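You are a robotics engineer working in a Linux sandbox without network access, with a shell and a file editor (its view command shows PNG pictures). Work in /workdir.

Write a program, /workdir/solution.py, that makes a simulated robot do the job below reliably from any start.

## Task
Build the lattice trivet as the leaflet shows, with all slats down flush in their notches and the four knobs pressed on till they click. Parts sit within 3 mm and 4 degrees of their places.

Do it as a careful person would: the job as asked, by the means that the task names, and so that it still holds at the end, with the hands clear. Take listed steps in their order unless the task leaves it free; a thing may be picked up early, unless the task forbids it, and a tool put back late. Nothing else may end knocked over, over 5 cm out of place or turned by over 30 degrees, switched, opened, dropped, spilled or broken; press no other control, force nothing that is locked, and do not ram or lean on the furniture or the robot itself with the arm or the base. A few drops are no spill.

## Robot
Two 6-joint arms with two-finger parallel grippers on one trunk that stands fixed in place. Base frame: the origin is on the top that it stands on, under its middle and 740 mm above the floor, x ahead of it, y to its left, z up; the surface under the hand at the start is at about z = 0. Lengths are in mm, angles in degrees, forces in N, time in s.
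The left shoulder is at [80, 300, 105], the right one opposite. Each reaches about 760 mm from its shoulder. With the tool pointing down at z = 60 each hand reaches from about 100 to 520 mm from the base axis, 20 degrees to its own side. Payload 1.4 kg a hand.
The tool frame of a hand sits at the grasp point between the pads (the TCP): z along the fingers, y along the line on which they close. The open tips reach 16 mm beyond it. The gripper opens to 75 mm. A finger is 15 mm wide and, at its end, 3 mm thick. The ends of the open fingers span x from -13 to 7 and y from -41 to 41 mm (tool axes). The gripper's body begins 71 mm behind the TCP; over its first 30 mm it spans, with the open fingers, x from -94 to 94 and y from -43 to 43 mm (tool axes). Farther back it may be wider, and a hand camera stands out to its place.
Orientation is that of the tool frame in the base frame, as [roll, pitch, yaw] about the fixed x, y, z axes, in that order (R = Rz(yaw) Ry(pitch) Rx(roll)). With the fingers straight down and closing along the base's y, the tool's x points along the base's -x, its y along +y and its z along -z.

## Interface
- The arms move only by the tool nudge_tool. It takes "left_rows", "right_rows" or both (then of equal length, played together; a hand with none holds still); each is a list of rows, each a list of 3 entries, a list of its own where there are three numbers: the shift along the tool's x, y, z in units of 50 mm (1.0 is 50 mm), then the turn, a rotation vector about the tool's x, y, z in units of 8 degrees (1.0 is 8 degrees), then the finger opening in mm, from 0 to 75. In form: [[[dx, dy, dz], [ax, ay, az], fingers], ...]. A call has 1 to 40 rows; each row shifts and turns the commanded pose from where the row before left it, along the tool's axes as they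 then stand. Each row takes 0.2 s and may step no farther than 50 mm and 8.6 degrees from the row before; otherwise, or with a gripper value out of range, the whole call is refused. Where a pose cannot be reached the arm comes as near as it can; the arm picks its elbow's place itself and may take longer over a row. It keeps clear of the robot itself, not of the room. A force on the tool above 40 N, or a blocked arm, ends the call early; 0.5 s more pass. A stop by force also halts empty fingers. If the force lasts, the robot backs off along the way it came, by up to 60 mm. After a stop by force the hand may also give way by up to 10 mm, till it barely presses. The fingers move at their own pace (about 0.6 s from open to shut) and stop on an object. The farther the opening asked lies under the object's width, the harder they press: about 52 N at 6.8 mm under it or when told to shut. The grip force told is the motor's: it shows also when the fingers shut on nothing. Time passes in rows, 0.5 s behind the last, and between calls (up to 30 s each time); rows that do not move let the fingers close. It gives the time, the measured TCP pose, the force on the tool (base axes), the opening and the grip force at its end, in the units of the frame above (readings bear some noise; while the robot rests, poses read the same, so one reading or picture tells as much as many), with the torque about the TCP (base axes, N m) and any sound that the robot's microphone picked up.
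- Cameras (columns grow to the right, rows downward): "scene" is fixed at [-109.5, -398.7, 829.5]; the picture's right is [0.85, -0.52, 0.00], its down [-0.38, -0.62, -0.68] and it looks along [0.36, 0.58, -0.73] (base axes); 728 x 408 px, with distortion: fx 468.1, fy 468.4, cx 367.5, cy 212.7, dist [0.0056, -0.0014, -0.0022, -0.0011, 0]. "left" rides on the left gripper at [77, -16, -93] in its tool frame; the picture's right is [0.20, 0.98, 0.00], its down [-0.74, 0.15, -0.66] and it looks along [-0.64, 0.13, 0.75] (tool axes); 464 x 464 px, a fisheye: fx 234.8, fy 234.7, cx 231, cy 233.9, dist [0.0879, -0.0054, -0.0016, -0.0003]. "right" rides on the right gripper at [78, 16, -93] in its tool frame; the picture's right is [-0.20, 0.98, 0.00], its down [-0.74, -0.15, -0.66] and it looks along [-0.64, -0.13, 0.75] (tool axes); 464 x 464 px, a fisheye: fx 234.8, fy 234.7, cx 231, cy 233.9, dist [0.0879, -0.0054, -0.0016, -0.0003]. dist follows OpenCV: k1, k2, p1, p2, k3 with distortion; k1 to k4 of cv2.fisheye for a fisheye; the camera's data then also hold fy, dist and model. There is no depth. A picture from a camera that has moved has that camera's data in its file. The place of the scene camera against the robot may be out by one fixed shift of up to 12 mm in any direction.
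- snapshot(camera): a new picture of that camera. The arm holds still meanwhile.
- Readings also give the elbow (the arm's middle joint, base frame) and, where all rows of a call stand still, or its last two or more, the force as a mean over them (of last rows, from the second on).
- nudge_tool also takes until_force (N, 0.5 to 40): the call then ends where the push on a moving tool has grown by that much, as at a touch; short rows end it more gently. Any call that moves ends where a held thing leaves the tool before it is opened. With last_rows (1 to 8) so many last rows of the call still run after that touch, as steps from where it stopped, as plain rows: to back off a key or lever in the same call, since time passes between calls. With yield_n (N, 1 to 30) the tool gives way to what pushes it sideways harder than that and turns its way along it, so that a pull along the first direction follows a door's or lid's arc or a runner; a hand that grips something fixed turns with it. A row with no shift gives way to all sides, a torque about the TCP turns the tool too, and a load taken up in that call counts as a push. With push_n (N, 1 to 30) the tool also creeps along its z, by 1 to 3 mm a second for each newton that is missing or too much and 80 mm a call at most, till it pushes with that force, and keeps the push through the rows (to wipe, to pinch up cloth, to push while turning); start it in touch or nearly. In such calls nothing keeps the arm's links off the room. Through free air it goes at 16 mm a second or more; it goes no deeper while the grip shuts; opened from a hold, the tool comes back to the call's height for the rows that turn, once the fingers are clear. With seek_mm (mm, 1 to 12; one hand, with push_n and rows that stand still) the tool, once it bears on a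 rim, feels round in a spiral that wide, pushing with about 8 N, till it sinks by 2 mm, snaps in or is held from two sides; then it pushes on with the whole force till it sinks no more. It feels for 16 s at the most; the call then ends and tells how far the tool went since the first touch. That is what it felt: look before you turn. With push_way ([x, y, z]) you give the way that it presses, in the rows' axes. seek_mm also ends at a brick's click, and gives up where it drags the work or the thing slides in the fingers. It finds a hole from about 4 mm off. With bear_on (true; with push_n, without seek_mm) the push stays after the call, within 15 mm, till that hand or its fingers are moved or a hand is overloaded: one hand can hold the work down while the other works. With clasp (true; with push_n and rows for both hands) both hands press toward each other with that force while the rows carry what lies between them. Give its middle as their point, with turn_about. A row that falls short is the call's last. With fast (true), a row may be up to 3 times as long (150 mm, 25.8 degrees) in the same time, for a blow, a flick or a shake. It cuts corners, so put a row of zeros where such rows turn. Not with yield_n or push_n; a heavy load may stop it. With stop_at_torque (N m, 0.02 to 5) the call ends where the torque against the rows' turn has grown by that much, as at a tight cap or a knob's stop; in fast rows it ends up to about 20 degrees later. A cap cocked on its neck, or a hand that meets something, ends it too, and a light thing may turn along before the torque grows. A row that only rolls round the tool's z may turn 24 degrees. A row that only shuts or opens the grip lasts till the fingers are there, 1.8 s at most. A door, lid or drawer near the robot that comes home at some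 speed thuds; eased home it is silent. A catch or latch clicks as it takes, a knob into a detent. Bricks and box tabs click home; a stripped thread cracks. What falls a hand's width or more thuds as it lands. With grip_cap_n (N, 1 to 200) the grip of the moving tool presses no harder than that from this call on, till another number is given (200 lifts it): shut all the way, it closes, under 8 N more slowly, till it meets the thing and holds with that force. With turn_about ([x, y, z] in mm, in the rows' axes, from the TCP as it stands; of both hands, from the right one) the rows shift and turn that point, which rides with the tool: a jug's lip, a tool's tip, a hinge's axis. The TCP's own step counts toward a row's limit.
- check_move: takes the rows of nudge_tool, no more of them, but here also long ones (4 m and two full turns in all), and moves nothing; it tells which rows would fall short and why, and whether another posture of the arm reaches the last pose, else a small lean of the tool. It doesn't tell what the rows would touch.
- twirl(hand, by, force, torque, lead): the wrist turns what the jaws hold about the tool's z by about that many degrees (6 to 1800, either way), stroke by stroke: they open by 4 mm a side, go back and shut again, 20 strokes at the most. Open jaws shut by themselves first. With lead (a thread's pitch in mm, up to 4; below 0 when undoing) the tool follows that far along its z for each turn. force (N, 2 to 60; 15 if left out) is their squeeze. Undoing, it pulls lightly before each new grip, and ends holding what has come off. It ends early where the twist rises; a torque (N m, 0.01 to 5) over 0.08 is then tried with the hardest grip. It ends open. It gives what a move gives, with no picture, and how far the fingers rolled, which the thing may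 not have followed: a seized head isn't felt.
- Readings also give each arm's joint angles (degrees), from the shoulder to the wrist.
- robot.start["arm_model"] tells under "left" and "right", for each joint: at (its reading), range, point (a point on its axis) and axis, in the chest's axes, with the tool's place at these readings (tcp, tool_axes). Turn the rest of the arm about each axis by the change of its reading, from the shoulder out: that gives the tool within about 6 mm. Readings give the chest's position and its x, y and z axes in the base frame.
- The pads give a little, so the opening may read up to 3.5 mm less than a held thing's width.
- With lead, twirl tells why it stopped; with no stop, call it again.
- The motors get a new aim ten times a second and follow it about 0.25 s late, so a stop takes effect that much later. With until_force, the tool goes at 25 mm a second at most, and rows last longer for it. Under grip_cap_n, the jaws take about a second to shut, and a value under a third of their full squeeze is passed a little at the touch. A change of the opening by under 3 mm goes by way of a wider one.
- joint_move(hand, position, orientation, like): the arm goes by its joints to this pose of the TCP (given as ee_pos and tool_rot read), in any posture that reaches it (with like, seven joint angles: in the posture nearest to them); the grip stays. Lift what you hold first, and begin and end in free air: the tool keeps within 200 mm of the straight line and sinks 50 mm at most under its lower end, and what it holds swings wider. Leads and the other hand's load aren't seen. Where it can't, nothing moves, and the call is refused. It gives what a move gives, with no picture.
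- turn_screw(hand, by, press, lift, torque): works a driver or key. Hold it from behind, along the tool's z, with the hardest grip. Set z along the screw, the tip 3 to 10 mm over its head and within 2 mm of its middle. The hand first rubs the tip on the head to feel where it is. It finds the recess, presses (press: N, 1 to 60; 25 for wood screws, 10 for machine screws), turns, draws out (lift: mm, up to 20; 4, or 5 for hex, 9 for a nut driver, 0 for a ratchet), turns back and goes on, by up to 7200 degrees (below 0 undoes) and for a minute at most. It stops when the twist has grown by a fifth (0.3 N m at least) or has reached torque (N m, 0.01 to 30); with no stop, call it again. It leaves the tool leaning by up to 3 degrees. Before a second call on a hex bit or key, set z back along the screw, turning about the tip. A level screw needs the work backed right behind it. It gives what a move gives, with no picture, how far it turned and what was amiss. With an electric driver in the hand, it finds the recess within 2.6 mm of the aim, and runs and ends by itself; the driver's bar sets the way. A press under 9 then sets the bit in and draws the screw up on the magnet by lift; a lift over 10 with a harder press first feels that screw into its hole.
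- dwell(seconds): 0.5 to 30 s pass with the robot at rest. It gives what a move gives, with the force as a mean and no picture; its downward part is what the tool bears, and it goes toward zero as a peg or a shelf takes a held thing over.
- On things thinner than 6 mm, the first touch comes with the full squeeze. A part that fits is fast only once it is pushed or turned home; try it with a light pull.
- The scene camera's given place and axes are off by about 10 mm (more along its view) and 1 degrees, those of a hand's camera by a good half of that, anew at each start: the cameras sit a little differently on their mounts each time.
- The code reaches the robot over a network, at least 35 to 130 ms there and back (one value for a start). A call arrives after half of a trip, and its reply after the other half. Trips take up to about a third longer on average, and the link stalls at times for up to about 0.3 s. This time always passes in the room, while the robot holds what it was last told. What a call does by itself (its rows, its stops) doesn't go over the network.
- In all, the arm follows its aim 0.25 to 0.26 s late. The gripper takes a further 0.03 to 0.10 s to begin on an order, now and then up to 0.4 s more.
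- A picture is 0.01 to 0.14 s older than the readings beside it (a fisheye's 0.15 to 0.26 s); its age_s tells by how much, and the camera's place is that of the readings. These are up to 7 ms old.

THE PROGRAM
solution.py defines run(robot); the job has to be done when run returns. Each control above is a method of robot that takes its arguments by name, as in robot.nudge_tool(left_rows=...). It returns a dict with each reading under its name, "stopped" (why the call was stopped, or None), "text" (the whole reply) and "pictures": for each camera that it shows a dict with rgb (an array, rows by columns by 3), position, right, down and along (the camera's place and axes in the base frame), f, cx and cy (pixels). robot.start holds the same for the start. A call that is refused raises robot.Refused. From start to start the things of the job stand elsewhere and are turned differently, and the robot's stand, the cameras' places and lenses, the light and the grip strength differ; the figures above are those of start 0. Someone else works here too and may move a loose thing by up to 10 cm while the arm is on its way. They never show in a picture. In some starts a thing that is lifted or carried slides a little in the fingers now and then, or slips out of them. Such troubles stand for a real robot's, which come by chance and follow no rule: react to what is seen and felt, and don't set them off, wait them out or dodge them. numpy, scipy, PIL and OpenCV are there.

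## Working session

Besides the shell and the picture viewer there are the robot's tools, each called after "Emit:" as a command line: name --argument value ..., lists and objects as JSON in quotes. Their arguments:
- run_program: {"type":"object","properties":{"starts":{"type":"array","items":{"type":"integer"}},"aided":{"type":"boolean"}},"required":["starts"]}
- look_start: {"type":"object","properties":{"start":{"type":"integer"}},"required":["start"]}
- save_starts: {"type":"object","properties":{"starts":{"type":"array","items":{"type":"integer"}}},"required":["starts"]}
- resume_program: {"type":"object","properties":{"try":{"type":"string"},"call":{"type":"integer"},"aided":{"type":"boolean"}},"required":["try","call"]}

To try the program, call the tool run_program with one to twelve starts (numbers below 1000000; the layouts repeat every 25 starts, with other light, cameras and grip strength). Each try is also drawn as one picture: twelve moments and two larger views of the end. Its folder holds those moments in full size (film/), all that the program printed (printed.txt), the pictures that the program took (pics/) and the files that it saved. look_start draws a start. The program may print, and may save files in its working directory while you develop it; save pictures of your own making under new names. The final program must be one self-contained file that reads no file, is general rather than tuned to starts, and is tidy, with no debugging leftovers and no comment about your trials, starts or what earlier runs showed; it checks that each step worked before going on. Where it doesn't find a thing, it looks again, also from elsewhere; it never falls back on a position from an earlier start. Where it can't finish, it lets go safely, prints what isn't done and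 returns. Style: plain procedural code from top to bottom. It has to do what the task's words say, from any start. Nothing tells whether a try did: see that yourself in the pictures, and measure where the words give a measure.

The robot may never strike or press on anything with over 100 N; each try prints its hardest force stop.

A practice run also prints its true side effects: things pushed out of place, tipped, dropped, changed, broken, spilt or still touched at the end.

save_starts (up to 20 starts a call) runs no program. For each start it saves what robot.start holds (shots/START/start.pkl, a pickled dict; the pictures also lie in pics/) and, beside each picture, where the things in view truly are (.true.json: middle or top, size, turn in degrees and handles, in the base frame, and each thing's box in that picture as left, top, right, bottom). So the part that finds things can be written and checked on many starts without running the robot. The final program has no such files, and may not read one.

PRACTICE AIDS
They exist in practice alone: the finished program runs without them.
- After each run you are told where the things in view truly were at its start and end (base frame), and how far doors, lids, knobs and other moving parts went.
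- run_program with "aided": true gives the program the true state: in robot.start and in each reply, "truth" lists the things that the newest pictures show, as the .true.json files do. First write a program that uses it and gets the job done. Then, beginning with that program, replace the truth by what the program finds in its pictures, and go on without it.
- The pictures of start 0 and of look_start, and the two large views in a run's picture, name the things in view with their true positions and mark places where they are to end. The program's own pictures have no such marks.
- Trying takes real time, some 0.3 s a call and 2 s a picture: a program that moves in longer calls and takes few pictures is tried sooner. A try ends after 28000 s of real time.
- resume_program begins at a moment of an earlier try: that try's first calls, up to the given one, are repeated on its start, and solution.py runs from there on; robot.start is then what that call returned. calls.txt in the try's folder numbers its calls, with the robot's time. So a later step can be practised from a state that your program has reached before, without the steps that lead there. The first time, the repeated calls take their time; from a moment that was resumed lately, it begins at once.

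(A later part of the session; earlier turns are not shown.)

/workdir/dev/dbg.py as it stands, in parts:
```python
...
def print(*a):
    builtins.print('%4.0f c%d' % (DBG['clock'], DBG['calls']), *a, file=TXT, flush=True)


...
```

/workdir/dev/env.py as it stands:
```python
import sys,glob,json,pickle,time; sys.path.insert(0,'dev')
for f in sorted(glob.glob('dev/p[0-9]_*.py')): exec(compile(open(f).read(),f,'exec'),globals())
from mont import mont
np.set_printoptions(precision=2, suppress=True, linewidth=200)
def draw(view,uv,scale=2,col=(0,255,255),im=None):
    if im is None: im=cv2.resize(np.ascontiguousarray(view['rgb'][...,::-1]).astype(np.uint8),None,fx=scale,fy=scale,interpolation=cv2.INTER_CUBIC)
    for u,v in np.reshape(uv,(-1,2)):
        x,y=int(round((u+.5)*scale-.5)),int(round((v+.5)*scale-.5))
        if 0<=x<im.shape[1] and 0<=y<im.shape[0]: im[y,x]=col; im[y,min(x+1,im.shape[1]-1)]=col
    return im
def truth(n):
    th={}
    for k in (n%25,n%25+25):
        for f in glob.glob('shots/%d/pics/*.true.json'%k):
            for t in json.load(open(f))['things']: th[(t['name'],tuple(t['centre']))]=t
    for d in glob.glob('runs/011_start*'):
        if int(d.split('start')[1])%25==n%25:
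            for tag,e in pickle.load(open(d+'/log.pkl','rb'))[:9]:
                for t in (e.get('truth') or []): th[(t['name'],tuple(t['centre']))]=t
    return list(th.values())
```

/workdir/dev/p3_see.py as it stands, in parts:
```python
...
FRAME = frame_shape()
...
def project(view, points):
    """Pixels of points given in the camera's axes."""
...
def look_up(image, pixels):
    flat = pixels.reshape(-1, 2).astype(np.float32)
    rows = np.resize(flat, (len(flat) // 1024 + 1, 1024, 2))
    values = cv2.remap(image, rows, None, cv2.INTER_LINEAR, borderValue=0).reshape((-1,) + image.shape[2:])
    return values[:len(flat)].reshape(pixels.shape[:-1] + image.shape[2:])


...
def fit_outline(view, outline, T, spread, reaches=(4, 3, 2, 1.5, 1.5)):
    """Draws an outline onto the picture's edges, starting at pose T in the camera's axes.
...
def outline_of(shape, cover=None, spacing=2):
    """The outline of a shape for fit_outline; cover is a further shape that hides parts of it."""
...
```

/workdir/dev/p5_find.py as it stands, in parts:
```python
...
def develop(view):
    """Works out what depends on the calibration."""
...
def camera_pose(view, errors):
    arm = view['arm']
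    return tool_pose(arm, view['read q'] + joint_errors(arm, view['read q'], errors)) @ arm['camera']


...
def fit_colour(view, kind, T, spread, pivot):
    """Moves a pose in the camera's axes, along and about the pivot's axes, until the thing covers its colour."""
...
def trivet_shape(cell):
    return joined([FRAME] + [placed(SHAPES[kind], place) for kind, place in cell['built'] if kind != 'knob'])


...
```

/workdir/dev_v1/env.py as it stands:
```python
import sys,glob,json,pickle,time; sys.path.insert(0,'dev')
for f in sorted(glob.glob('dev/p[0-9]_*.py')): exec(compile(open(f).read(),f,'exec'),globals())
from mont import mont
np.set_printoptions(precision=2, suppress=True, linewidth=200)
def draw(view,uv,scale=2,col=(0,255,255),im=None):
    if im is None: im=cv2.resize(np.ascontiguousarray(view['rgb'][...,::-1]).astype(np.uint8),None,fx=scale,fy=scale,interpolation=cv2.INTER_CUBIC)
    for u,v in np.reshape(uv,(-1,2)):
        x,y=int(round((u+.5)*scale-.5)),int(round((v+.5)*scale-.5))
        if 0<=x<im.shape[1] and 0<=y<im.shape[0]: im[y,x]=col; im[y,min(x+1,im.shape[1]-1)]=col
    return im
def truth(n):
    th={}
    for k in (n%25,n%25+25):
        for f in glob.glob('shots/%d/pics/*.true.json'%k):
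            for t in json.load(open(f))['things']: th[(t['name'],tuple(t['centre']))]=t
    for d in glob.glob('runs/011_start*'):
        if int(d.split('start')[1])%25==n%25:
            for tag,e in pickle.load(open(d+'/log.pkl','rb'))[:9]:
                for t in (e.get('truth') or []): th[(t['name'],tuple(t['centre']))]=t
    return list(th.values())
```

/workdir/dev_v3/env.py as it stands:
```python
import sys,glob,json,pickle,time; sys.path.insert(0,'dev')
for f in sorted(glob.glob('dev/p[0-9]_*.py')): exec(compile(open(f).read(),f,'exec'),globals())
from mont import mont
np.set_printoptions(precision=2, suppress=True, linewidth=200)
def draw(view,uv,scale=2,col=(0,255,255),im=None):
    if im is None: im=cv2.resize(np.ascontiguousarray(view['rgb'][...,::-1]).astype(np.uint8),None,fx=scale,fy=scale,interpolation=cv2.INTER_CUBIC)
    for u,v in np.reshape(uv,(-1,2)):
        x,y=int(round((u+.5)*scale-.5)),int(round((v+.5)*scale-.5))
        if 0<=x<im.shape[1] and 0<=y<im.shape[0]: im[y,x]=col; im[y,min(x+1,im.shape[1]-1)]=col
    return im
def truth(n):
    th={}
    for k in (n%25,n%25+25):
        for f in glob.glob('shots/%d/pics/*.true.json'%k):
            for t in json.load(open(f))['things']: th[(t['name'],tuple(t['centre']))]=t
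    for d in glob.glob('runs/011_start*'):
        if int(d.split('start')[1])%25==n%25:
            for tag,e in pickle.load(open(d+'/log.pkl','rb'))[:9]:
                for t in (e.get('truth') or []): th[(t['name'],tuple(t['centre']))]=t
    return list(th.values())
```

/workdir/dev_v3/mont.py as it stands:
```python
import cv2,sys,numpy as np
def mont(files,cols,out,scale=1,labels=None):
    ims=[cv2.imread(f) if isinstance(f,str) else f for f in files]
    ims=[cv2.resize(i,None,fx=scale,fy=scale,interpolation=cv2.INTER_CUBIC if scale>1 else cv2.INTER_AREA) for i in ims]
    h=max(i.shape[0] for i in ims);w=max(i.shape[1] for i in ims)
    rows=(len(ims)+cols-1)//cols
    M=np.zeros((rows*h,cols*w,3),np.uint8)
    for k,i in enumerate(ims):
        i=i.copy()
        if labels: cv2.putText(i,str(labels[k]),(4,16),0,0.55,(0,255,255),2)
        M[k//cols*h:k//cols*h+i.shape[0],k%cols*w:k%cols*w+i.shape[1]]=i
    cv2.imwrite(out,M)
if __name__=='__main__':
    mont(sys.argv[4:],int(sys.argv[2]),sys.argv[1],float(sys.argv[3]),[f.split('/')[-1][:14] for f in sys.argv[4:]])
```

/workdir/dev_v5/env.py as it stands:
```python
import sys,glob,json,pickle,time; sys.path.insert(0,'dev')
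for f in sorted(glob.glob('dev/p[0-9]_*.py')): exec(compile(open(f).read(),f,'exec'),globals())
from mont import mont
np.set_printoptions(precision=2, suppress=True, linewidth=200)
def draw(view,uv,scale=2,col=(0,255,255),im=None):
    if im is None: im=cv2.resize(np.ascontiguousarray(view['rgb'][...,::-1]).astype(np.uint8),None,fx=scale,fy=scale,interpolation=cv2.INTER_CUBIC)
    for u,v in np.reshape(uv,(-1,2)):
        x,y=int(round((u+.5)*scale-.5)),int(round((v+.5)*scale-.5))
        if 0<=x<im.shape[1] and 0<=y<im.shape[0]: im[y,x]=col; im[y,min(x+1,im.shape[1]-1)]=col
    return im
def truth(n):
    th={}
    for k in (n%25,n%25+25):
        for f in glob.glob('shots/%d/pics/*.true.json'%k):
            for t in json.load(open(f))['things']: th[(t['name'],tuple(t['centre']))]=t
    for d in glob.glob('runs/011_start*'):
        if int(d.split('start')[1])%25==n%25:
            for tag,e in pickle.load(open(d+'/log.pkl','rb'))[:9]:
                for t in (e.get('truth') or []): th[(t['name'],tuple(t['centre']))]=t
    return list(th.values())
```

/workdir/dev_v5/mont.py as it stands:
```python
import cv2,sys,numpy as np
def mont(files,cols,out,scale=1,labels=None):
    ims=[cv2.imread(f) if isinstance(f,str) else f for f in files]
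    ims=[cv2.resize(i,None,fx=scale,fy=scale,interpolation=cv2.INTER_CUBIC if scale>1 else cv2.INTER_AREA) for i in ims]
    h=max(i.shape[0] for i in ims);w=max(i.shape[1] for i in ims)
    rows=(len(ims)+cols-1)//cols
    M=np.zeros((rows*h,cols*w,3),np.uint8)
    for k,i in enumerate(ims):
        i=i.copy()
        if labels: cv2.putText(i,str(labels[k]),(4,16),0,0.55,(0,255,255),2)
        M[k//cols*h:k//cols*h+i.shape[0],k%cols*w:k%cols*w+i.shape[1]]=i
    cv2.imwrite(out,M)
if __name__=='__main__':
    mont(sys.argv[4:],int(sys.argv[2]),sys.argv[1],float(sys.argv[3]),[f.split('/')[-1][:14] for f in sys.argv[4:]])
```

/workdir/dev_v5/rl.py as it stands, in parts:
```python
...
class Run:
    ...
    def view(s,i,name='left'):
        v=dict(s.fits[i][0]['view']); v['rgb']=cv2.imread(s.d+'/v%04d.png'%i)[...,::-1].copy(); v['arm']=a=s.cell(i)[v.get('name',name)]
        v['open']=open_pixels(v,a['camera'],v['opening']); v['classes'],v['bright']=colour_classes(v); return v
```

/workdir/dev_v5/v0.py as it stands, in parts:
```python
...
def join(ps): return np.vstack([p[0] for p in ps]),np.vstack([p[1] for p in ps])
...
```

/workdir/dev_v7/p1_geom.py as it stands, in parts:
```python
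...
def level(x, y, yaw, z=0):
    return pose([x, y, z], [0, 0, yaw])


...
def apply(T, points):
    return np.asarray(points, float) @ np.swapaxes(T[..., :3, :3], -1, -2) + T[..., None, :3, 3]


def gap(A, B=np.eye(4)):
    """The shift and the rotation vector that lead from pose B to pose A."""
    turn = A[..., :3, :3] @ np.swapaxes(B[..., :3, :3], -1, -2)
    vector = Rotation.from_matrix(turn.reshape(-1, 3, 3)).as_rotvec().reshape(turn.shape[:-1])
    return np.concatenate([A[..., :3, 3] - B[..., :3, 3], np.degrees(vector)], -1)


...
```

```bash
cd /workdir; cat > /tmp/t62.py <<'EOF'
import pickle,copy,sys
exec(open('dev/env.py').read())
cases=pickle.load(open('/tmp/rcases.pkl','rb'))
def frame_in(view, outline, frame):
    T = inv(view['pose']) @ frame
    if look_up(view['open'], project(view, apply(T, FRAME['edges'][:, 0]))).mean() < .4:
        return T, 0, 0
    starts = T, fit_colour(view, 'frame', T, [8, 8, 8, 3, 3, 3], np.eye(4))
    return max((fit_outline(view, outline, start, [9, 9, 9, 3, 3, 3]) for start in starts), key=lambda fit: fit[2])
def cal(cell, arm, views, frame, doubt):
    outline = outline_of(trivet_shape(cell), spacing=3)
    spread = np.array([1, 2, 2, 2, 2, 2, 1.5, 1.5, 1.5]) / (4 if arm['known'] else 1)
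    x=np.r_[arm['errors'],0,0,0]
    for p in range(2):
        fits=[(v,)+frame_in(v,outline,frame@level(*x[9:])) for v in views]
        seen=[(v,T) for v,T,h,s in fits if s>.6 and h>200]
        if not seen: print('   none',[(f[2],round(f[3],2)) for f in fits]); return
        def gaps(x):
            place = frame @ level(*x[9:])
            return np.array([gap(camera_pose(view, x[:9]), place @ inv(T)) * [1, 1, 1, 3, 3, 3] for view, T in seen])
        def misses(x):
            g=gaps(x)
            return np.concatenate([(g/(1+(g/2)**2)**.25).ravel(), (x[:9]-arm['errors'])/spread, x[9:]/doubt])
        x=least_squares(misses,x).x
        for v in views: v['pose']=camera_pose(v,x[:9])
        print('   ',x.round(1),' '.join('%d/%.2f'%(f[2],f[3]) for f in fits),'res',norm(gaps(x),axis=1).round(1))
for name,cell,views in cases[int(sys.argv[1])::2]:
    cell=copy.deepcopy(cell); arm=cell['right']; old=arm['errors']; arm['errors']=np.zeros(9); arm['known']=False
    for v in views:
        v['arm']=arm; develop(v)
    print(name,old.round(1))
    cal(cell,arm,views,cell['frame'],6)
EOF
export OMP_NUM_THREADS=1 OPENBLAS_NUM_THREADS=1; (python3 /tmp/t62.py 0 > /tmp/o0 2>&1 & python3 /tmp/t62.py 1 > /tmp/o1 2>&1; wait); cat /tmp/o0 /tmp/o1 | sed 's/  */ /g' | cut -c1-190
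```

```text
020_start30 [ 1.5 0.7 -0.7 -1.9 1.5 0.8 0.4 0. -0.4]
 [ 1.7 0.4 -0.5 -1.9 1.5 0.6 0.4 -0.1 -0.4 -5. 12.7 1.8] 1536/0.79 1462/0.77 1142/0.72 res [1.3 0.9 2.3]
 [ 1.7 0.4 -0.5 -1.9 1.5 0.6 0.4 -0.1 -0.4 -4.9 12.7 1.8] 1534/0.79 1468/0.78 1147/0.72 res [1.3 0.8 2.3]
020_start34 [-0.2 0.8 -1. 0.4 0.7 -0.9 0. 0.3 -0.1]
 [-0.2 0.7 -1. 0.4 0.7 -1. 0. 0.3 -0.1 0.6 -1.3 -0.4] 1384/0.78 1273/0.73 833/0.69 res [0.7 0.6 1. ]
 [-0.2 0.8 -1. 0.4 0.7 -0.9 0. 0.3 -0.1 0.6 -1.2 -0.4] 1379/0.78 1265/0.72 830/0.69 res [0.7 0.6 1. ]
020_start41 [-0.4 -0.5 0.4 -1.6 -1.2 1. 0.2 -0.2 -0.1]
 [-0.4 -0.5 0.4 -1.6 -1.2 1. 0.2 -0.2 -0.1 1.6 1.6 0.4] 1027/0.83 res [0.2]
 [-0.4 -0.5 0.4 -1.5 -1.2 1. 0.2 -0.2 -0.1 1.6 1.6 0.4] 1031/0.83 res [0.2]
020_start44 [-1.8 0.5 -0.1 1.7 1. -2.6 0.2 -0. 0.2]
 [-1.8 0.6 -0.3 1.7 1. -2.5 0.2 0. 0.2 -7.6 10.5 -1.1] 1486/0.83 1225/0.80 764/0.79 res [0.6 0.8 1.7]
 [-1.8 0.7 -0.3 1.7 1. -2.5 0.2 0. 0.2 -7.7 10.5 -1.1] 1478/0.82 1225/0.80 766/0.79 res [0.7 0.7 1.7]
021_start101 [ 0.6 -1.1 0.4 -4.1 0.4 -0.8 0.5 -0.2 -0.2]
 [ 0.6 -1.1 0.3 -4. 0.4 -0.8 0.5 -0.1 -0.3 4.3 -1.1 2.2] 1108/0.73 res [0.5]
 [ 0.6 -1.1 0.3 -4. 0.4 -0.8 0.5 -0.1 -0.3 4.3 -1.1 2.2] 1108/0.73 res [0.5]
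021_start115 [-0.6 0.7 0. 1.1 -2.3 -0.4 0.7 -0.3 -0.1]
 [-0.6 0.6 0. 1.1 -2.3 -0.4 0.6 -0.2 -0.1 -4.1 4.7 -0.8] 1662/0.75 1374/0.73 836/0.71 res [1.5 1.3 1.5]
 [-0.6 0.6 0.1 1. -2.3 -0.3 0.7 -0.3 -0.1 -4.3 4.7 -0.9] 1680/0.76 1372/0.73 843/0.72 res [1.4 1.2 1.4]
021_start135 [ 0.1 0.4 0.5 1.4 2.7 -0.8 0.8 -0.5 0. ]
 [ 0.1 0.3 0.5 1.3 2.6 -0.8 0.7 -0.4 0. 1.1 -0.2 -0.6] 1211/0.76 1122/0.77 682/0.69 res [1.9 1.5 1.1]
 [ 0.1 0.4 0.4 1.5 2.5 -0.8 0.7 -0.4 0.1 0.7 0. -0.6] 1211/0.76 0/0.00 685/0.69 res [1.5 1.3]
022_start205 [ 1.6 0.4 -0.7 -1.9 1.7 1.2 0.2 -0. -0.4]
 [ 1.9 0.3 -0.6 -1.9 1.7 1.2 0.1 -0.1 -0.4 -5.7 14.2 1.5] 627/0.75 764/0.73 732/0.73 744/0.68 res [1.7 1. 1.8 1.2]
 [ 1.9 0.3 -0.6 -1.9 1.7 1.1 0.1 -0.1 -0.4 -5.6 14.1 1.5] 630/0.75 763/0.73 744/0.74 748/0.68 res [1.7 0.9 2. 1.2]
022_start223 [ 0. -0.5 0.7 -0.6 -0.7 0.1 0.2 -0.3 -0. ]
 [ 0. -0.5 0.7 -0.6 -0.7 0.1 0.2 -0.3 -0. 2.4 0.9 -0. ] 604/0.75 res [0.1]
 [ 0. -0.5 0.7 -0.6 -0.7 0.1 0.2 -0.3 -0. 2.4 0.9 0. ] 605/0.75 res [0.1]
023_start226 [ 1.2 0.1 -0.9 -4.7 0.6 0.4 -0.3 0.4 0. ]
 [ 1.2 0. -0.8 -4.6 0.6 0.4 -0.3 0.4 0. 9.9 -1.2 0.9] 602/0.81 743/0.78 1061/0.76 1064/0.79 res [1.1 1.5 1.1 1.4]
 [ 1.2 -0. -0.9 -4.6 0.6 0.4 -0.3 0.4 0.1 10.1 -1.2 1. ] 604/0.81 745/0.79 1061/0.76 1066/0.79 res [1. 1.4 1.1 1.4]
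023_start229 [ 0.1 0. -0.5 2.2 3.8 -5.8 -0.8 0.9 1.4]
 [ 0.1 0.2 -0.6 2.2 3.8 -5.6 -0.8 1. 1.2 -10. -2.5 -1.1] 548/0.70 891/0.68 882/0.72 res [1.2 1.2 1.5]
 [ 0.1 0.3 -0.6 2.2 3.8 -5.7 -0.7 0.9 1.1 -10. -2.5 -1. ] 556/0.71 893/0.69 887/0.72 res [1.1 1.2 1.4]
023_start231 [ 0.3 0.4 -1.1 -0.4 1.9 -0.8 -0.4 0.5 0. ]
 [ 0.3 0.4 -1.1 -0.4 1.9 -0.8 -0.4 0.5 0. 4.2 -1.3 -0.8] 1024/0.81 1042/0.80 res [0.5 0.6]
 [ 0.3 0.4 -1.1 -0.4 1.9 -0.8 -0.4 0.5 0. 4.2 -1.2 -0.8] 1025/0.81 1051/0.81 res [0.5 0.6]
023_start238 [-0.3 0.2 0.2 2.7 2.1 0.6 -0.2 -0.1 -0.1]
 [ -0.3 0.3 -0. 2.8 2. 0.6 -0.2 0. -0.1 -11. -0.2 -1.1] 261/0.40 826/0.74 941/0.75 res [1.4 1.4]
 [ -0.3 0.3 -0. 2.8 2.1 0.6 -0.2 0. -0.1 -11. -0.2 -1.1] 0/0.00 824/0.74 942/0.75 res [1.4 1.4]
023_start245 [-0. -0.6 -0. 0.5 -1. -0.1 -0.9 0.5 1.1]
 [-0. -0.6 -0.1 0.5 -1. -0.1 -0.9 0.5 1.1 0. 0.1 0.3] 637/0.84 900/0.72 844/0.73 res [1.5 0.6 1.2]
 [-0. -0.6 -0.1 0.5 -1. -0.1 -0.9 0.5 1.1 -0. 0.1 0.3] 646/0.85 900/0.72 841/0.72 res [1.4 0.6 1.2]
023_start248 [-1.2 -6.2 2.3 -1. -1.4 -5.9 -3.3 -0.5 5.5]
 [ 0. 0.3 -0.8 0. -0.6 -0.2 -0.3 -0.1 0.6 4.1 1.7 -0.1] 420/0.62 485/0.82 646/0.79 1008/0.76 1017/0.77 res [9.7 2.6 1.3 1.3 1.6]
 [-0.1 -0.2 -0.9 -0.2 -0.7 -0.6 -0.6 -0.4 0.1 4. 1.8 0.2] 590/0.83 483/0.81 643/0.78 1017/0.77 1011/0.77 res [1.9 1.5 1.6 1. 1.4]
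024_start251 [ 1.2 -0.3 -0.4 -4.6 0.5 0.1 -0.4 0.5 0.9]
 [ 1.2 -0.4 -0.4 -4.5 0.5 0.1 -0.4 0.5 0.9 8.6 -1.7 1.1] 687/0.78 1020/0.76 1035/0.78 res [0.8 0.9 1.3]
 [ 1.2 -0.3 -0.5 -4.5 0.5 0.1 -0.5 0.6 1. 8.8 -1.7 1.1] 685/0.77 1028/0.76 1046/0.79 res [0.8 0.9 1.3]
024_start257 [-0.2 0.2 -1. 0.7 -1.2 0.7 -0.6 -0.4 -0.6]
 [-0.2 0.3 -1. 0.8 -1.2 0.7 -0.6 -0.4 -0.5 -3.6 1.2 0.4] 608/0.82 511/0.83 984/0.78 1039/0.78 res [2. 1.2 1.7 1.2]
 [-0.2 0.3 -1.1 0.8 -1.2 0.7 -0.6 -0.4 -0.5 -3.7 1.3 0.4] 615/0.83 507/0.82 988/0.78 1037/0.78 res [2. 1.2 1.7 1.2]
024_start259 [-0.4 0.8 -1.3 0.6 0.7 -1.7 0. 0.1 -0.5]
 [-0.4 0.8 -1.3 0.6 0.7 -1.7 -0. 0.1 -0.5 2. -3.4 -0.7] 777/0.80 629/0.76 499/0.79 970/0.73 957/0.77 res [1.1 1.8 1.9 1. 0.9]
 [-0.4 0.7 -1.3 0.6 0.7 -1.7 -0. 0.1 -0.5 2. -3.4 -0.7] 780/0.81 632/0.77 504/0.79 970/0.73 956/0.77 res [1.1 1.8 1.8 0.9 0.9]
024_start266 [-0.4 -0.3 -0.2 -1.7 -1.5 0.5 -0.5 0.3 0.9]
 [-0.4 -0.3 -0.3 -1.6 -1.5 0.5 -0.5 0.4 0.9 5.2 2.2 0.3] 641/0.83 970/0.78 1004/0.79 res [1.1 1.3 1.8]
 [-0.4 -0.3 -0.3 -1.6 -1.5 0.5 -0.5 0.3 0.9 5.1 2.2 0.3] 639/0.83 969/0.77 1010/0.80 res [1.1 1.3 1.8]
024_start272 [ 1. -0.1 -0.1 -0. 2.6 1.2 -0.5 0.5 1.3]
 [ 1. -0.1 -0.1 -0. 2.6 1.1 -0.5 0.5 1.2 4.7 -2.9 1.2] 571/0.84 958/0.78 1028/0.81 res [1.1 1. 1.4]
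 [ 1. -0.2 -0.1 -0. 2.6 1.2 -0.5 0.5 1.2 4.7 -2.9 1.2] 572/0.84 962/0.79 1030/0.81 res [1. 1. 1.4]
024_start274 [ 1.2 -0.7 -0.6 -1.9 -0.1 -0.1 -0.8 0.6 1.4]
 [ 1.2 -0.8 -0.5 -1.9 -0.2 -0.1 -0.8 0.5 1.3 9.9 -2.4 1.4] 670/0.86 885/0.69 873/0.70 res [1.3 1.7 2.5]
 [ 1.2 -0.8 -0.5 -2. -0.2 -0.1 -0.8 0.4 1.2 9.8 -2.4 1.4] 676/0.87 882/0.68 880/0.71 res [1.3 1.7 2.5]
020_start33 [-1.1 0.9 0.2 1. 1.1 -7.9 1.1 -0.4 0. ]
 [ -0.9 1.1 -0.1 1. 1.1 -7.5 1. -0.2 0.1 -11.9 6.8 0.1] 1302/0.84 1148/0.81 792/0.79 res [2.1 0.9 2.7]
 [-0.4 0.8 -0.4 1.1 1. -6.3 -0.2 0.1 0.2 -8.9 4.2 -0.8] 0/0.00 1146/0.81 793/0.79 res [2.1 2.8]
020_start39 [-0.3 0.2 -0. 2.1 1.5 -1.5 0.2 0. 0.2]
 [-0.3 0.2 -0. 2.1 1.5 -1.5 0.2 0. 0.2 1.3 0.7 -0.2] 1165/0.78 1092/0.76 res [0.6 0.7]
 [-0.1 -0.4 0.5 2. 1.3 -0.5 0.2 -0.2 0.2 2.2 -0.1 -0.9] 1178/0.79 0/0.00 res [0.2]
020_start43 [ 0.7 1.1 -0.6 0.8 1.3 0.6 0.4 -0.1 -0. ]
 [ 0.7 0.9 -0.5 0.8 1.2 0.6 0.3 -0.1 -0. -3.5 5.5 1.1] 1296/0.76 1343/0.76 590/0.35 972/0.71 res [1.8 0.9 2.3]
 [ 0.7 0.9 -0.4 0.8 1.2 0.6 0.3 -0.1 -0. -3.4 5.4 1.1] 1296/0.76 1345/0.76 0/0.00 981/0.72 res [1.7 0.9 2.4]
021_start100 [-0.2 -0.4 0.1 -1.7 -0.5 -0.8 0.1 -0.1 -0.1]
 [-0.2 -0.5 0.2 -1.7 -0.5 -0.9 0.1 -0.1 -0.2 6.6 -0.9 1.1] 1089/0.84 1457/0.83 res [0.8 0.6]
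 [-0.2 -0.5 0.2 -1.7 -0.5 -0.8 0.1 -0.1 -0.2 6.6 -0.9 1.1] 1096/0.84 1455/0.83 res [0.8 0.7]
021_start104 [ 0.9 1.4 -1.6 2.1 3.6 -3.3 -0.6 0.6 0.1]
 [ 1. 1.5 -1.6 2.1 3.5 -3. -0.7 0.7 0.2 -5.7 -4.7 -2.7] 309/0.23 1249/0.77 res [0.5]
 [ 1. 1.5 -1.6 2.1 3.6 -3. -0.7 0.7 0.2 -5.7 -4.7 -2.7] 0/0.00 1254/0.78 res [0.5]
021_start121 [ 0.2 0.9 -0.5 0.6 0.8 -0.5 0.4 0. -0.1]
 [ 0.2 0.8 -0.5 0.6 0.8 -0.5 0.4 0. -0.1 5.1 -1.5 0.1] 1349/0.78 1302/0.83 958/0.80 res [1. 0.8 1.4]
 [ 0.2 0.8 -0.5 0.6 0.8 -0.5 0.4 0. -0.1 5. -1.5 0.1] 1350/0.78 1304/0.83 958/0.80 res [1. 0.7 1.3]
022_start203 [-0.7 0.4 -0.4 1.3 -0.6 3.4 -0. 0.1 0.1]
 [-0.7 0.4 -0.4 1.3 -0.6 3.2 -0. 0.1 0.1 -0.3 -2.7 0.4] 591/0.87 706/0.82 res [1.2 1. ]
 [-0.7 0.3 -0.2 1.2 -0.6 3.3 0. 0.1 0.1 0.2 -2.8 0.3] 586/0.86 701/0.81 res [1.2 0.9]
022_start213 [-1.7 0.3 -0.6 1.5 -3.7 2.6 -0.1 0.2 0.1]
 none [(np.int64(292), np.float64(0.47))]
023_start225 [ 0.4 -0.4 0.6 -2.2 -0.6 -1.4 0.3 -0.3 0.1]
 [ 0.3 -0.4 0.7 -2.2 -0.6 -1.4 0.3 -0.3 0.1 7.6 -3.3 1.4] 983/0.78 1087/0.80 res [0.8 1. ]
 [ 0.3 -0.4 0.7 -2.2 -0.6 -1.4 0.3 -0.3 0.1 7.6 -3.3 1.3] 981/0.78 1093/0.80 res [0.7 0.9]
023_start227 [-0.4 -0.2 -0.2 -2.1 -1.7 -3.3 -0.6 0.6 0.9]
 [-0.4 -0.2 -0.3 -2.1 -1.7 -3.3 -0.6 0.6 0.9 0.6 1.6 0.4] 562/0.78 929/0.71 961/0.74 res [1. 1. 1.4]
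 [-0.4 -0.2 -0.3 -2.1 -1.7 -3.3 -0.6 0.6 0.8 0.5 1.7 0.4] 565/0.78 940/0.72 963/0.74 res [1. 1. 1.4]
023_start230 [ 1.8 -0.1 -0.8 -2. 1.3 -0.2 -0.4 -0.2 -0.1]
 [ 1.9 -0.2 -0.7 -2. 1.3 -0.2 -0.5 -0.2 -0.3 -3.7 12.7 1.6] 671/0.82 835/0.80 848/0.78 968/0.83 907/0.76 res [2.6 1. 2.3 1.3 1.6]
 [ 1.9 -0.3 -0.7 -2. 1.3 -0.2 -0.5 -0.3 -0.3 -3.5 12.6 1.7] 678/0.83 833/0.80 853/0.78 962/0.82 908/0.76 res [2.4 1. 2.3 1.3 1.6]
023_start232 [-0.1 0. -1.2 0.4 -1.3 0.1 -0.6 -0.8 -0.6]
 [-0.2 0. -1. 0.4 -1.3 0.1 -0.6 -0.8 -0.7 -3.7 1.4 0.5] 683/0.84 626/0.81 859/0.78 1021/0.81 res [2. 1.2 1.4 1.5]
 [-0.2 0. -1.1 0.4 -1.3 0.1 -0.6 -0.8 -0.7 -3.7 1.4 0.5] 681/0.84 623/0.81 859/0.78 1025/0.81 res [1.9 1.2 1.4 1.5]
023_start241 [-1. -5.9 2.9 -2.7 -2. -2.9 -2.8 -0.1 1.7]
 [-0.1 -0.6 -0.1 -1.5 -1.3 1. -0.6 0.3 0.9 4.2 1.2 -0.1] 411/0.51 528/0.81 947/0.74 961/0.74 res [1.1 0.9 1.5]
 [-0.1 -0.7 -0.6 -1.4 -1.4 1.2 -0.8 -0.1 0.5 4.3 1.2 -0.2] 559/0.79 522/0.80 949/0.74 965/0.74 res [1.3 1.4 1. 1.7]
023_start247 [ 1. -5.8 2.2 -1.5 2.7 3.2 -2.7 -1.1 0.1]
 [ 1.1 0.6 -2.3 1. 2.5 1.2 -0.7 0.2 0.4 6.1 -2.8 1.2] 445/0.72 359/0.51 522/0.66 850/0.69 934/0.72 res [2.1 9.9 2.1 2.1]
 [ 1.2 -0.5 -1.1 0.2 2.7 2. -0.7 -0.3 0.4 4.3 -3.4 0.7] 448/0.72 466/0.78 605/0.78 853/0.69 933/0.72 res [1.9 1.8 1.5 2.1 1.7]
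024_start250 [ 0.3 -0.4 -0.7 -1.7 -0.6 -1. -0.4 -0.5 -0.3]
 [ 0.3 -0.5 -0.7 -1.7 -0.6 -1. -0.4 -0.5 -0.3 9.4 -3.6 1.5] 597/0.83 754/0.81 1048/0.81 1150/0.83 res [0.9 0.6 0.7 1. ]
 [ 0.3 -0.5 -0.7 -1.7 -0.6 -1. -0.4 -0.6 -0.3 9.3 -3.6 1.5] 597/0.83 753/0.81 1060/0.82 1149/0.83 res [0.9 0.6 0.7 1. ]
024_start255 [ 1.9 0.2 -0.7 -1.7 1.9 1.5 -0.3 -0.1 -0.7]
 [ 2. 0.1 -0.7 -1.8 1.9 1.5 -0.3 -0.2 -0.7 -2.1 12.1 1.6] 663/0.79 804/0.79 855/0.78 1065/0.80 940/0.75 res [1.7 0.4 2.6 1.3 1.3]
 [ 2. 0.1 -0.7 -1.8 1.9 1.5 -0.3 -0.2 -0.6 -2.1 12.1 1.6] 661/0.78 802/0.79 860/0.79 1070/0.80 945/0.76 res [1.7 0.4 2.7 1.3 1.3]
024_start258 [-1.1 1. -1.2 1.5 1.5 -8. -0.1 -0.6 -0.8]
 [ -1.1 1. -1.1 1.4 1.5 -7.9 -0.1 -0.4 -0.9 -10.3 7.8 -1. ] 511/0.81 465/0.76 479/0.81 1047/0.80 1020/0.82 res [2.8 1.3 2.2 1.4 1.5]
 [-1. 1.6 -0.9 1.5 1.6 -7.8 0.1 0.1 -0.8 -9.5 7.3 -1.2] 0/0.00 462/0.75 480/0.81 1044/0.80 1019/0.82 res [1.6 1.6 1.3 1.3]
024_start263 [ -0.3 -19. 15. -4.4 1.8 -0.2 -6. -2.3 -12.7]
 [ -0.4 0.4 -0.2 3. 2. 0.6 -0.4 0.1 -0.1 -10.9 0.3 -1. ] 332/0.48 905/0.80 1005/0.80 res [0.9 0.8]
 [ -0.4 0.4 -0.2 3. 2. 0.6 -0.4 0.1 -0.1 -10.9 0.3 -0.9] 0/0.00 911/0.81 1007/0.80 res [0.9 0.8]
024_start269 [-2.3 0.9 -1. 2.2 1.3 -2.9 -0.1 0.3 -0.3]
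 [-2.1 1.2 -1.5 2.5 1.4 -2.9 -0.1 0.2 0.2 -9.6 12.7 -1.7] 514/0.79 324/0.57 420/0.78 1014/0.78 990/0.76 res [1.6 2.3 0.8 0.9]
 [-2.1 1.9 -1.3 2.6 1.5 -2.9 0.2 0.9 -0.4 -8.3 12.1 -1.7] 0/0.00 379/0.80 421/0.78 1008/0.77 988/0.76 res [2.2 2.5 0.9 1. ]
024_start273 [ 0.1 -0.2 0.8 -1. -0.2 0.6 0.1 -0.4 0. ]
 [-0.1 -0.5 -0.2 -0.2 -0.5 -0.3 -0.7 0.4 1.1 4. 2.1 0.4] 491/0.71 856/0.72 933/0.72 res [1. 2. 1.9]
 [-0.1 -0.5 -0.2 -0.2 -0.5 -0.3 -0.7 0.4 1.1 4. 2.1 0.4] 484/0.70 847/0.71 931/0.72 res [1. 2. 1.9]
```

```bash
cd /workdir; cat dev/p4_move.py; cat dev/p1_geom.py | sed -n 1,85p
```

```text
# ---------------------------------------------------------------- moving

def rows_for(arm, aims):
    steps = gap(inv(np.concatenate([[arm['aim']], aims[:-1]])) @ aims).round(5)
    return [[list(step[:3] / 50), list(step[3:] / 8), float(arm['opening'])] for step in steps]


def send(arm, angles):
    """Plays a row for each set of motor angles, or several where one would be too long."""
    angles = np.array([solve(arm, arm['aim'])[0], *angles])
    steps = gap(tool_pose(arm, angles[1:]), tool_pose(arm, angles[:-1]))
    pieces = np.maximum(norm(steps[:, :3], axis=1) // 47, norm(steps[:, 3:], axis=1) // 8.2).astype(int) + 1
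    aims = tool_pose(arm, np.vstack([np.linspace(a, b, count + 1)[1:] for (a, b), count in zip(pairwise(angles), pieces)]))
    rows = rows_for(arm, aims)
    for first in range(0, len(rows), 40):
        reply = arm['robot'].nudge_tool(**{arm['name'] + '_rows': rows[first:first + 40]})
        arm['aim'] = aims[first:first + 40][-1]
        take_reading(arm, reply)
        if reply['stopped'] or 'out of reach' in reply['text']:
            arm['goal'] = arm['q']
            anchor(arm)
            raise Trouble('the move was cut short: %s' % (reply['stopped'] or 'out of reach'))
    return reply


def anchor(arm):
    """Rows are relative, so their errors add up: this ties the robot's aim to the arm's goal again."""
    angles = motor_angles(arm, arm['goal'])
    arm['aim'] = tool_pose(arm, angles)
    with suppress(arm['robot'].Refused):
        take_reading(arm, arm['robot'].joint_move(
            hand=arm['name'], position=list(arm['aim'][:3, 3]), like=list(np.insert(angles, 2, 0)),
            orientation=list(Rotation.from_matrix(arm['aim'][:3, :3]).as_euler('xyz', degrees=True))))


def follow(arm, path, free=True):
    """Runs through true joint angles, leading each joint by the lag that its friction causes.

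    A move through free air also teaches how large that lag is.
    """
    path = np.array(path)
    steps = np.diff(path, axis=0, prepend=[arm['goal']])
    way = np.clip(steps / .04, -1, 1)
    angles = motor_angles(arm, path)
    led = (angles + way * np.where(way > 0, arm['lag'][0], arm['lag'][1])).clip(*arm['range'].T)
    arm['goal'] = path[-1]
    reply = send(arm, [*led, led[-1], led[-1], led[-1], angles[-1]])
    if free:
        short = (angles[-1] - arm['read q']) * way[-1] * (abs(steps[-4:].sum(0)) > .6)
        lesson = np.interp(short, [-2, -.7, .7, 2], [-1.2, -.25, .25, 1.2])
        arm['lag'] = np.clip(arm['lag'] + lesson * [way[-1] > 0, way[-1] < 0], -2.5, 3.5)
    return reply


def swing(arm, a, b):
    """Joint angles for the rows of a move from a to b by the joints, if possible with the height changing evenly.

    A load goes in an arch, so that it clears everything even if it slides in the fingers on the way.
    """
    poses = tool_pose(arm, np.linspace(a, b, 12))
    steps = gap(poses[1:], poses[:-1])
    length = 11 * max(norm(steps[:, :3], axis=1).max(), 5.7 * norm(steps[:, 3:], axis=1).max())
    count = int(length / 40) + 5
    pace = np.minimum(1, np.minimum(np.arange(1, count + 1) / 3, np.arange(count, 0, -1) / 5))
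    parts = np.cumsum(pace) / pace.sum()
    path = a + parts[:, None] * (b - a)
    between, even = tool_pose(arm, path), np.interp(parts, [0, 1], poses[[0, -1], 2, 3])
    for top in (120, 110, 100, 0) if arm['load'] else (0,):
        between[:, 2, 3] = even + np.minimum(top - even, .4 * length * np.minimum(parts, 1 - parts)).clip(0)
        arched, spare = solve(arm, between)
        if spare.min() >= 0 and abs(arched - path).max() < 20:
            return arched
    return path


def straight(arm, poses, pace=8, slack=1):
    """Joint angles for the rows of straight moves through tool poses, which may lie out of reach by slack."""
    between = []
    for begin, end in pairwise(poses):
        way = gap(end, begin)
        parts = np.linspace(0, 1, int(max(norm(way[:3]) / pace, norm(way[3:]) / 3, 2)) + 2)[1:, None] * way
        between.append(pose(parts[:, :3] + begin[:3, 3], parts[:, 3:]) @ pose(turn=gap(begin)[3:]))
    path, spare = solve(arm, np.concatenate(between))
    if spare.min() < -slack:
        raise Trouble('a pose is out of reach')
    return path


def move(arm, poses, pace=8, free=True, slack=1):
    return follow(arm, straight(arm, [tool_pose(arm, arm['goal']), *poses], pace, slack), free)


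def run_up(arm, T):
    """Arrives at tool pose T from above with every joint sliding, which stick and slip spoil least."""
    path = straight(arm, [tool_pose(arm, arm['goal']), T], 12)
    q = path[-1]
    J = jacobian(arm, q)
    ways = grid([1], [1], *[[-1, 1]] * 4) * [1.1, 1.1 + 6 / abs(J[2, 1]), 1.1, 1.1, 1.1, 1.1]
    moved = ways @ J.T
    tight = (4 - own_room(arm, np.array([q - 1.7 * ways, q + .6 * ways])).min(0)).clip(0)
    way = ways[np.argmin(norm(moved[:, :2], axis=1) + 2 * norm(moved[:, 3:], axis=1) + moved[:, 2] / 2 + 3 * tight)]
    back = path - np.linspace(0, 1, len(path))[:, None].clip(.6) * way
    follow(arm, [*back, *np.linspace(q - way, q, 5)[1:]])


def set_fingers(arm, opening):
    arm['opening'] = opening
    send(arm, [motor_angles(arm, arm['goal'])] * 3)
"""Builds the lattice trivet: four long slats, three pale and two red short slats, four corner knobs.

Lengths are in mm and angles in degrees. A pose is a 4 x 4 matrix; most helpers also take stacks of them.
A slat's own x runs along it, and the origin of every part lies under its middle.
"""
from contextlib import suppress
from functools import cache
from itertools import islice, pairwise, permutations

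import cv2
import numpy as np
from numpy.linalg import inv, norm
from scipy.optimize import least_squares
from scipy.spatial import KDTree
from scipy.spatial.transform import Rotation

FRAME_LENGTH, FRAME_WIDTH, RAIL_WIDTH, RAIL_HEIGHT = 250, 200, 18, 28
SLAT_WIDTH, SLAT_HEIGHT, NOTCH_WIDTH, CHAMFER = 12, 20, 12.8, 1.2
SEAT_HEIGHT, PIN_HEIGHT, KNOB_HEIGHT = 8, 8, 22
KNOB_AXES, KNOB_MIDDLE = np.array([10.7, 10.7, 13.1]), np.array([0., 0, 9])
LONG_SLOTS = np.array([-54., -18, 18, 54])
SHORT_SLOTS = np.array([-76., -38, 0, 38, 76])
PINS = np.array([[114., 91], [114, -91], [-114, -91], [-114, 91]])
END_RAIL, SIDE_RAIL = (FRAME_LENGTH - RAIL_WIDTH) / 2, (FRAME_WIDTH - RAIL_WIDTH) / 2
LENGTH = {'long': 250, 'pale': 200, 'red': 200, 'knob': 22}
COUNT = {'long': 4, 'pale': 3, 'red': 2, 'knob': 4}
LEAFLET_WIDTH, LEAFLET_HEIGHT, LEAFLET_LEAN = 420, 297, 27


class Trouble(Exception):
    """A step did not work out."""


class Lost(Trouble):
    """A thing is not where it was seen last."""


# ---------------------------------------------------------------- poses

def pose(shift=(0, 0, 0), turn=(0, 0, 0)):
    """The pose with this place and this rotation vector."""
    shift, turn = np.asarray(shift, float), np.asarray(turn, float)
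    T = np.zeros(np.broadcast_shapes(shift.shape, turn.shape)[:-1] + (4, 4))
    matrices = Rotation.from_rotvec(np.radians(turn.reshape(-1, 3))).as_matrix()
    T[..., :3, :3] = matrices.reshape(turn.shape[:-1] + (3, 3))
    T[..., :3, 3] = shift
    T[..., 3, 3] = 1
    return T


def pose_of_axes(position, axes):
    return pose(position, np.degrees(Rotation.from_matrix(np.transpose(axes)).as_rotvec()))


def level(x, y, yaw, z=0):
    return pose([x, y, z], [0, 0, yaw])


def yaw_of(T):
    return np.degrees(np.arctan2(T[..., 1, 0], T[..., 0, 0]))


def wrap(angle, period=360):
    return (angle + period / 2) % period - period / 2


def apply(T, points):
    return np.asarray(points, float) @ np.swapaxes(T[..., :3, :3], -1, -2) + T[..., None, :3, 3]


def gap(A, B=np.eye(4)):
    """The shift and the rotation vector that lead from pose B to pose A."""
    turn = A[..., :3, :3] @ np.swapaxes(B[..., :3, :3], -1, -2)
    vector = Rotation.from_matrix(turn.reshape(-1, 3, 3)).as_rotvec().reshape(turn.shape[:-1])
    return np.concatenate([A[..., :3, 3] - B[..., :3, 3], np.degrees(vector)], -1)


def grid(*axes):
    return np.stack(np.meshgrid(*axes, indexing='ij'), -1).reshape(-1, len(axes)).astype(float)


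DOWN = pose(turn=[0, 180, 0])
HALF_TURN = pose(turn=[0, 0, 180])
```

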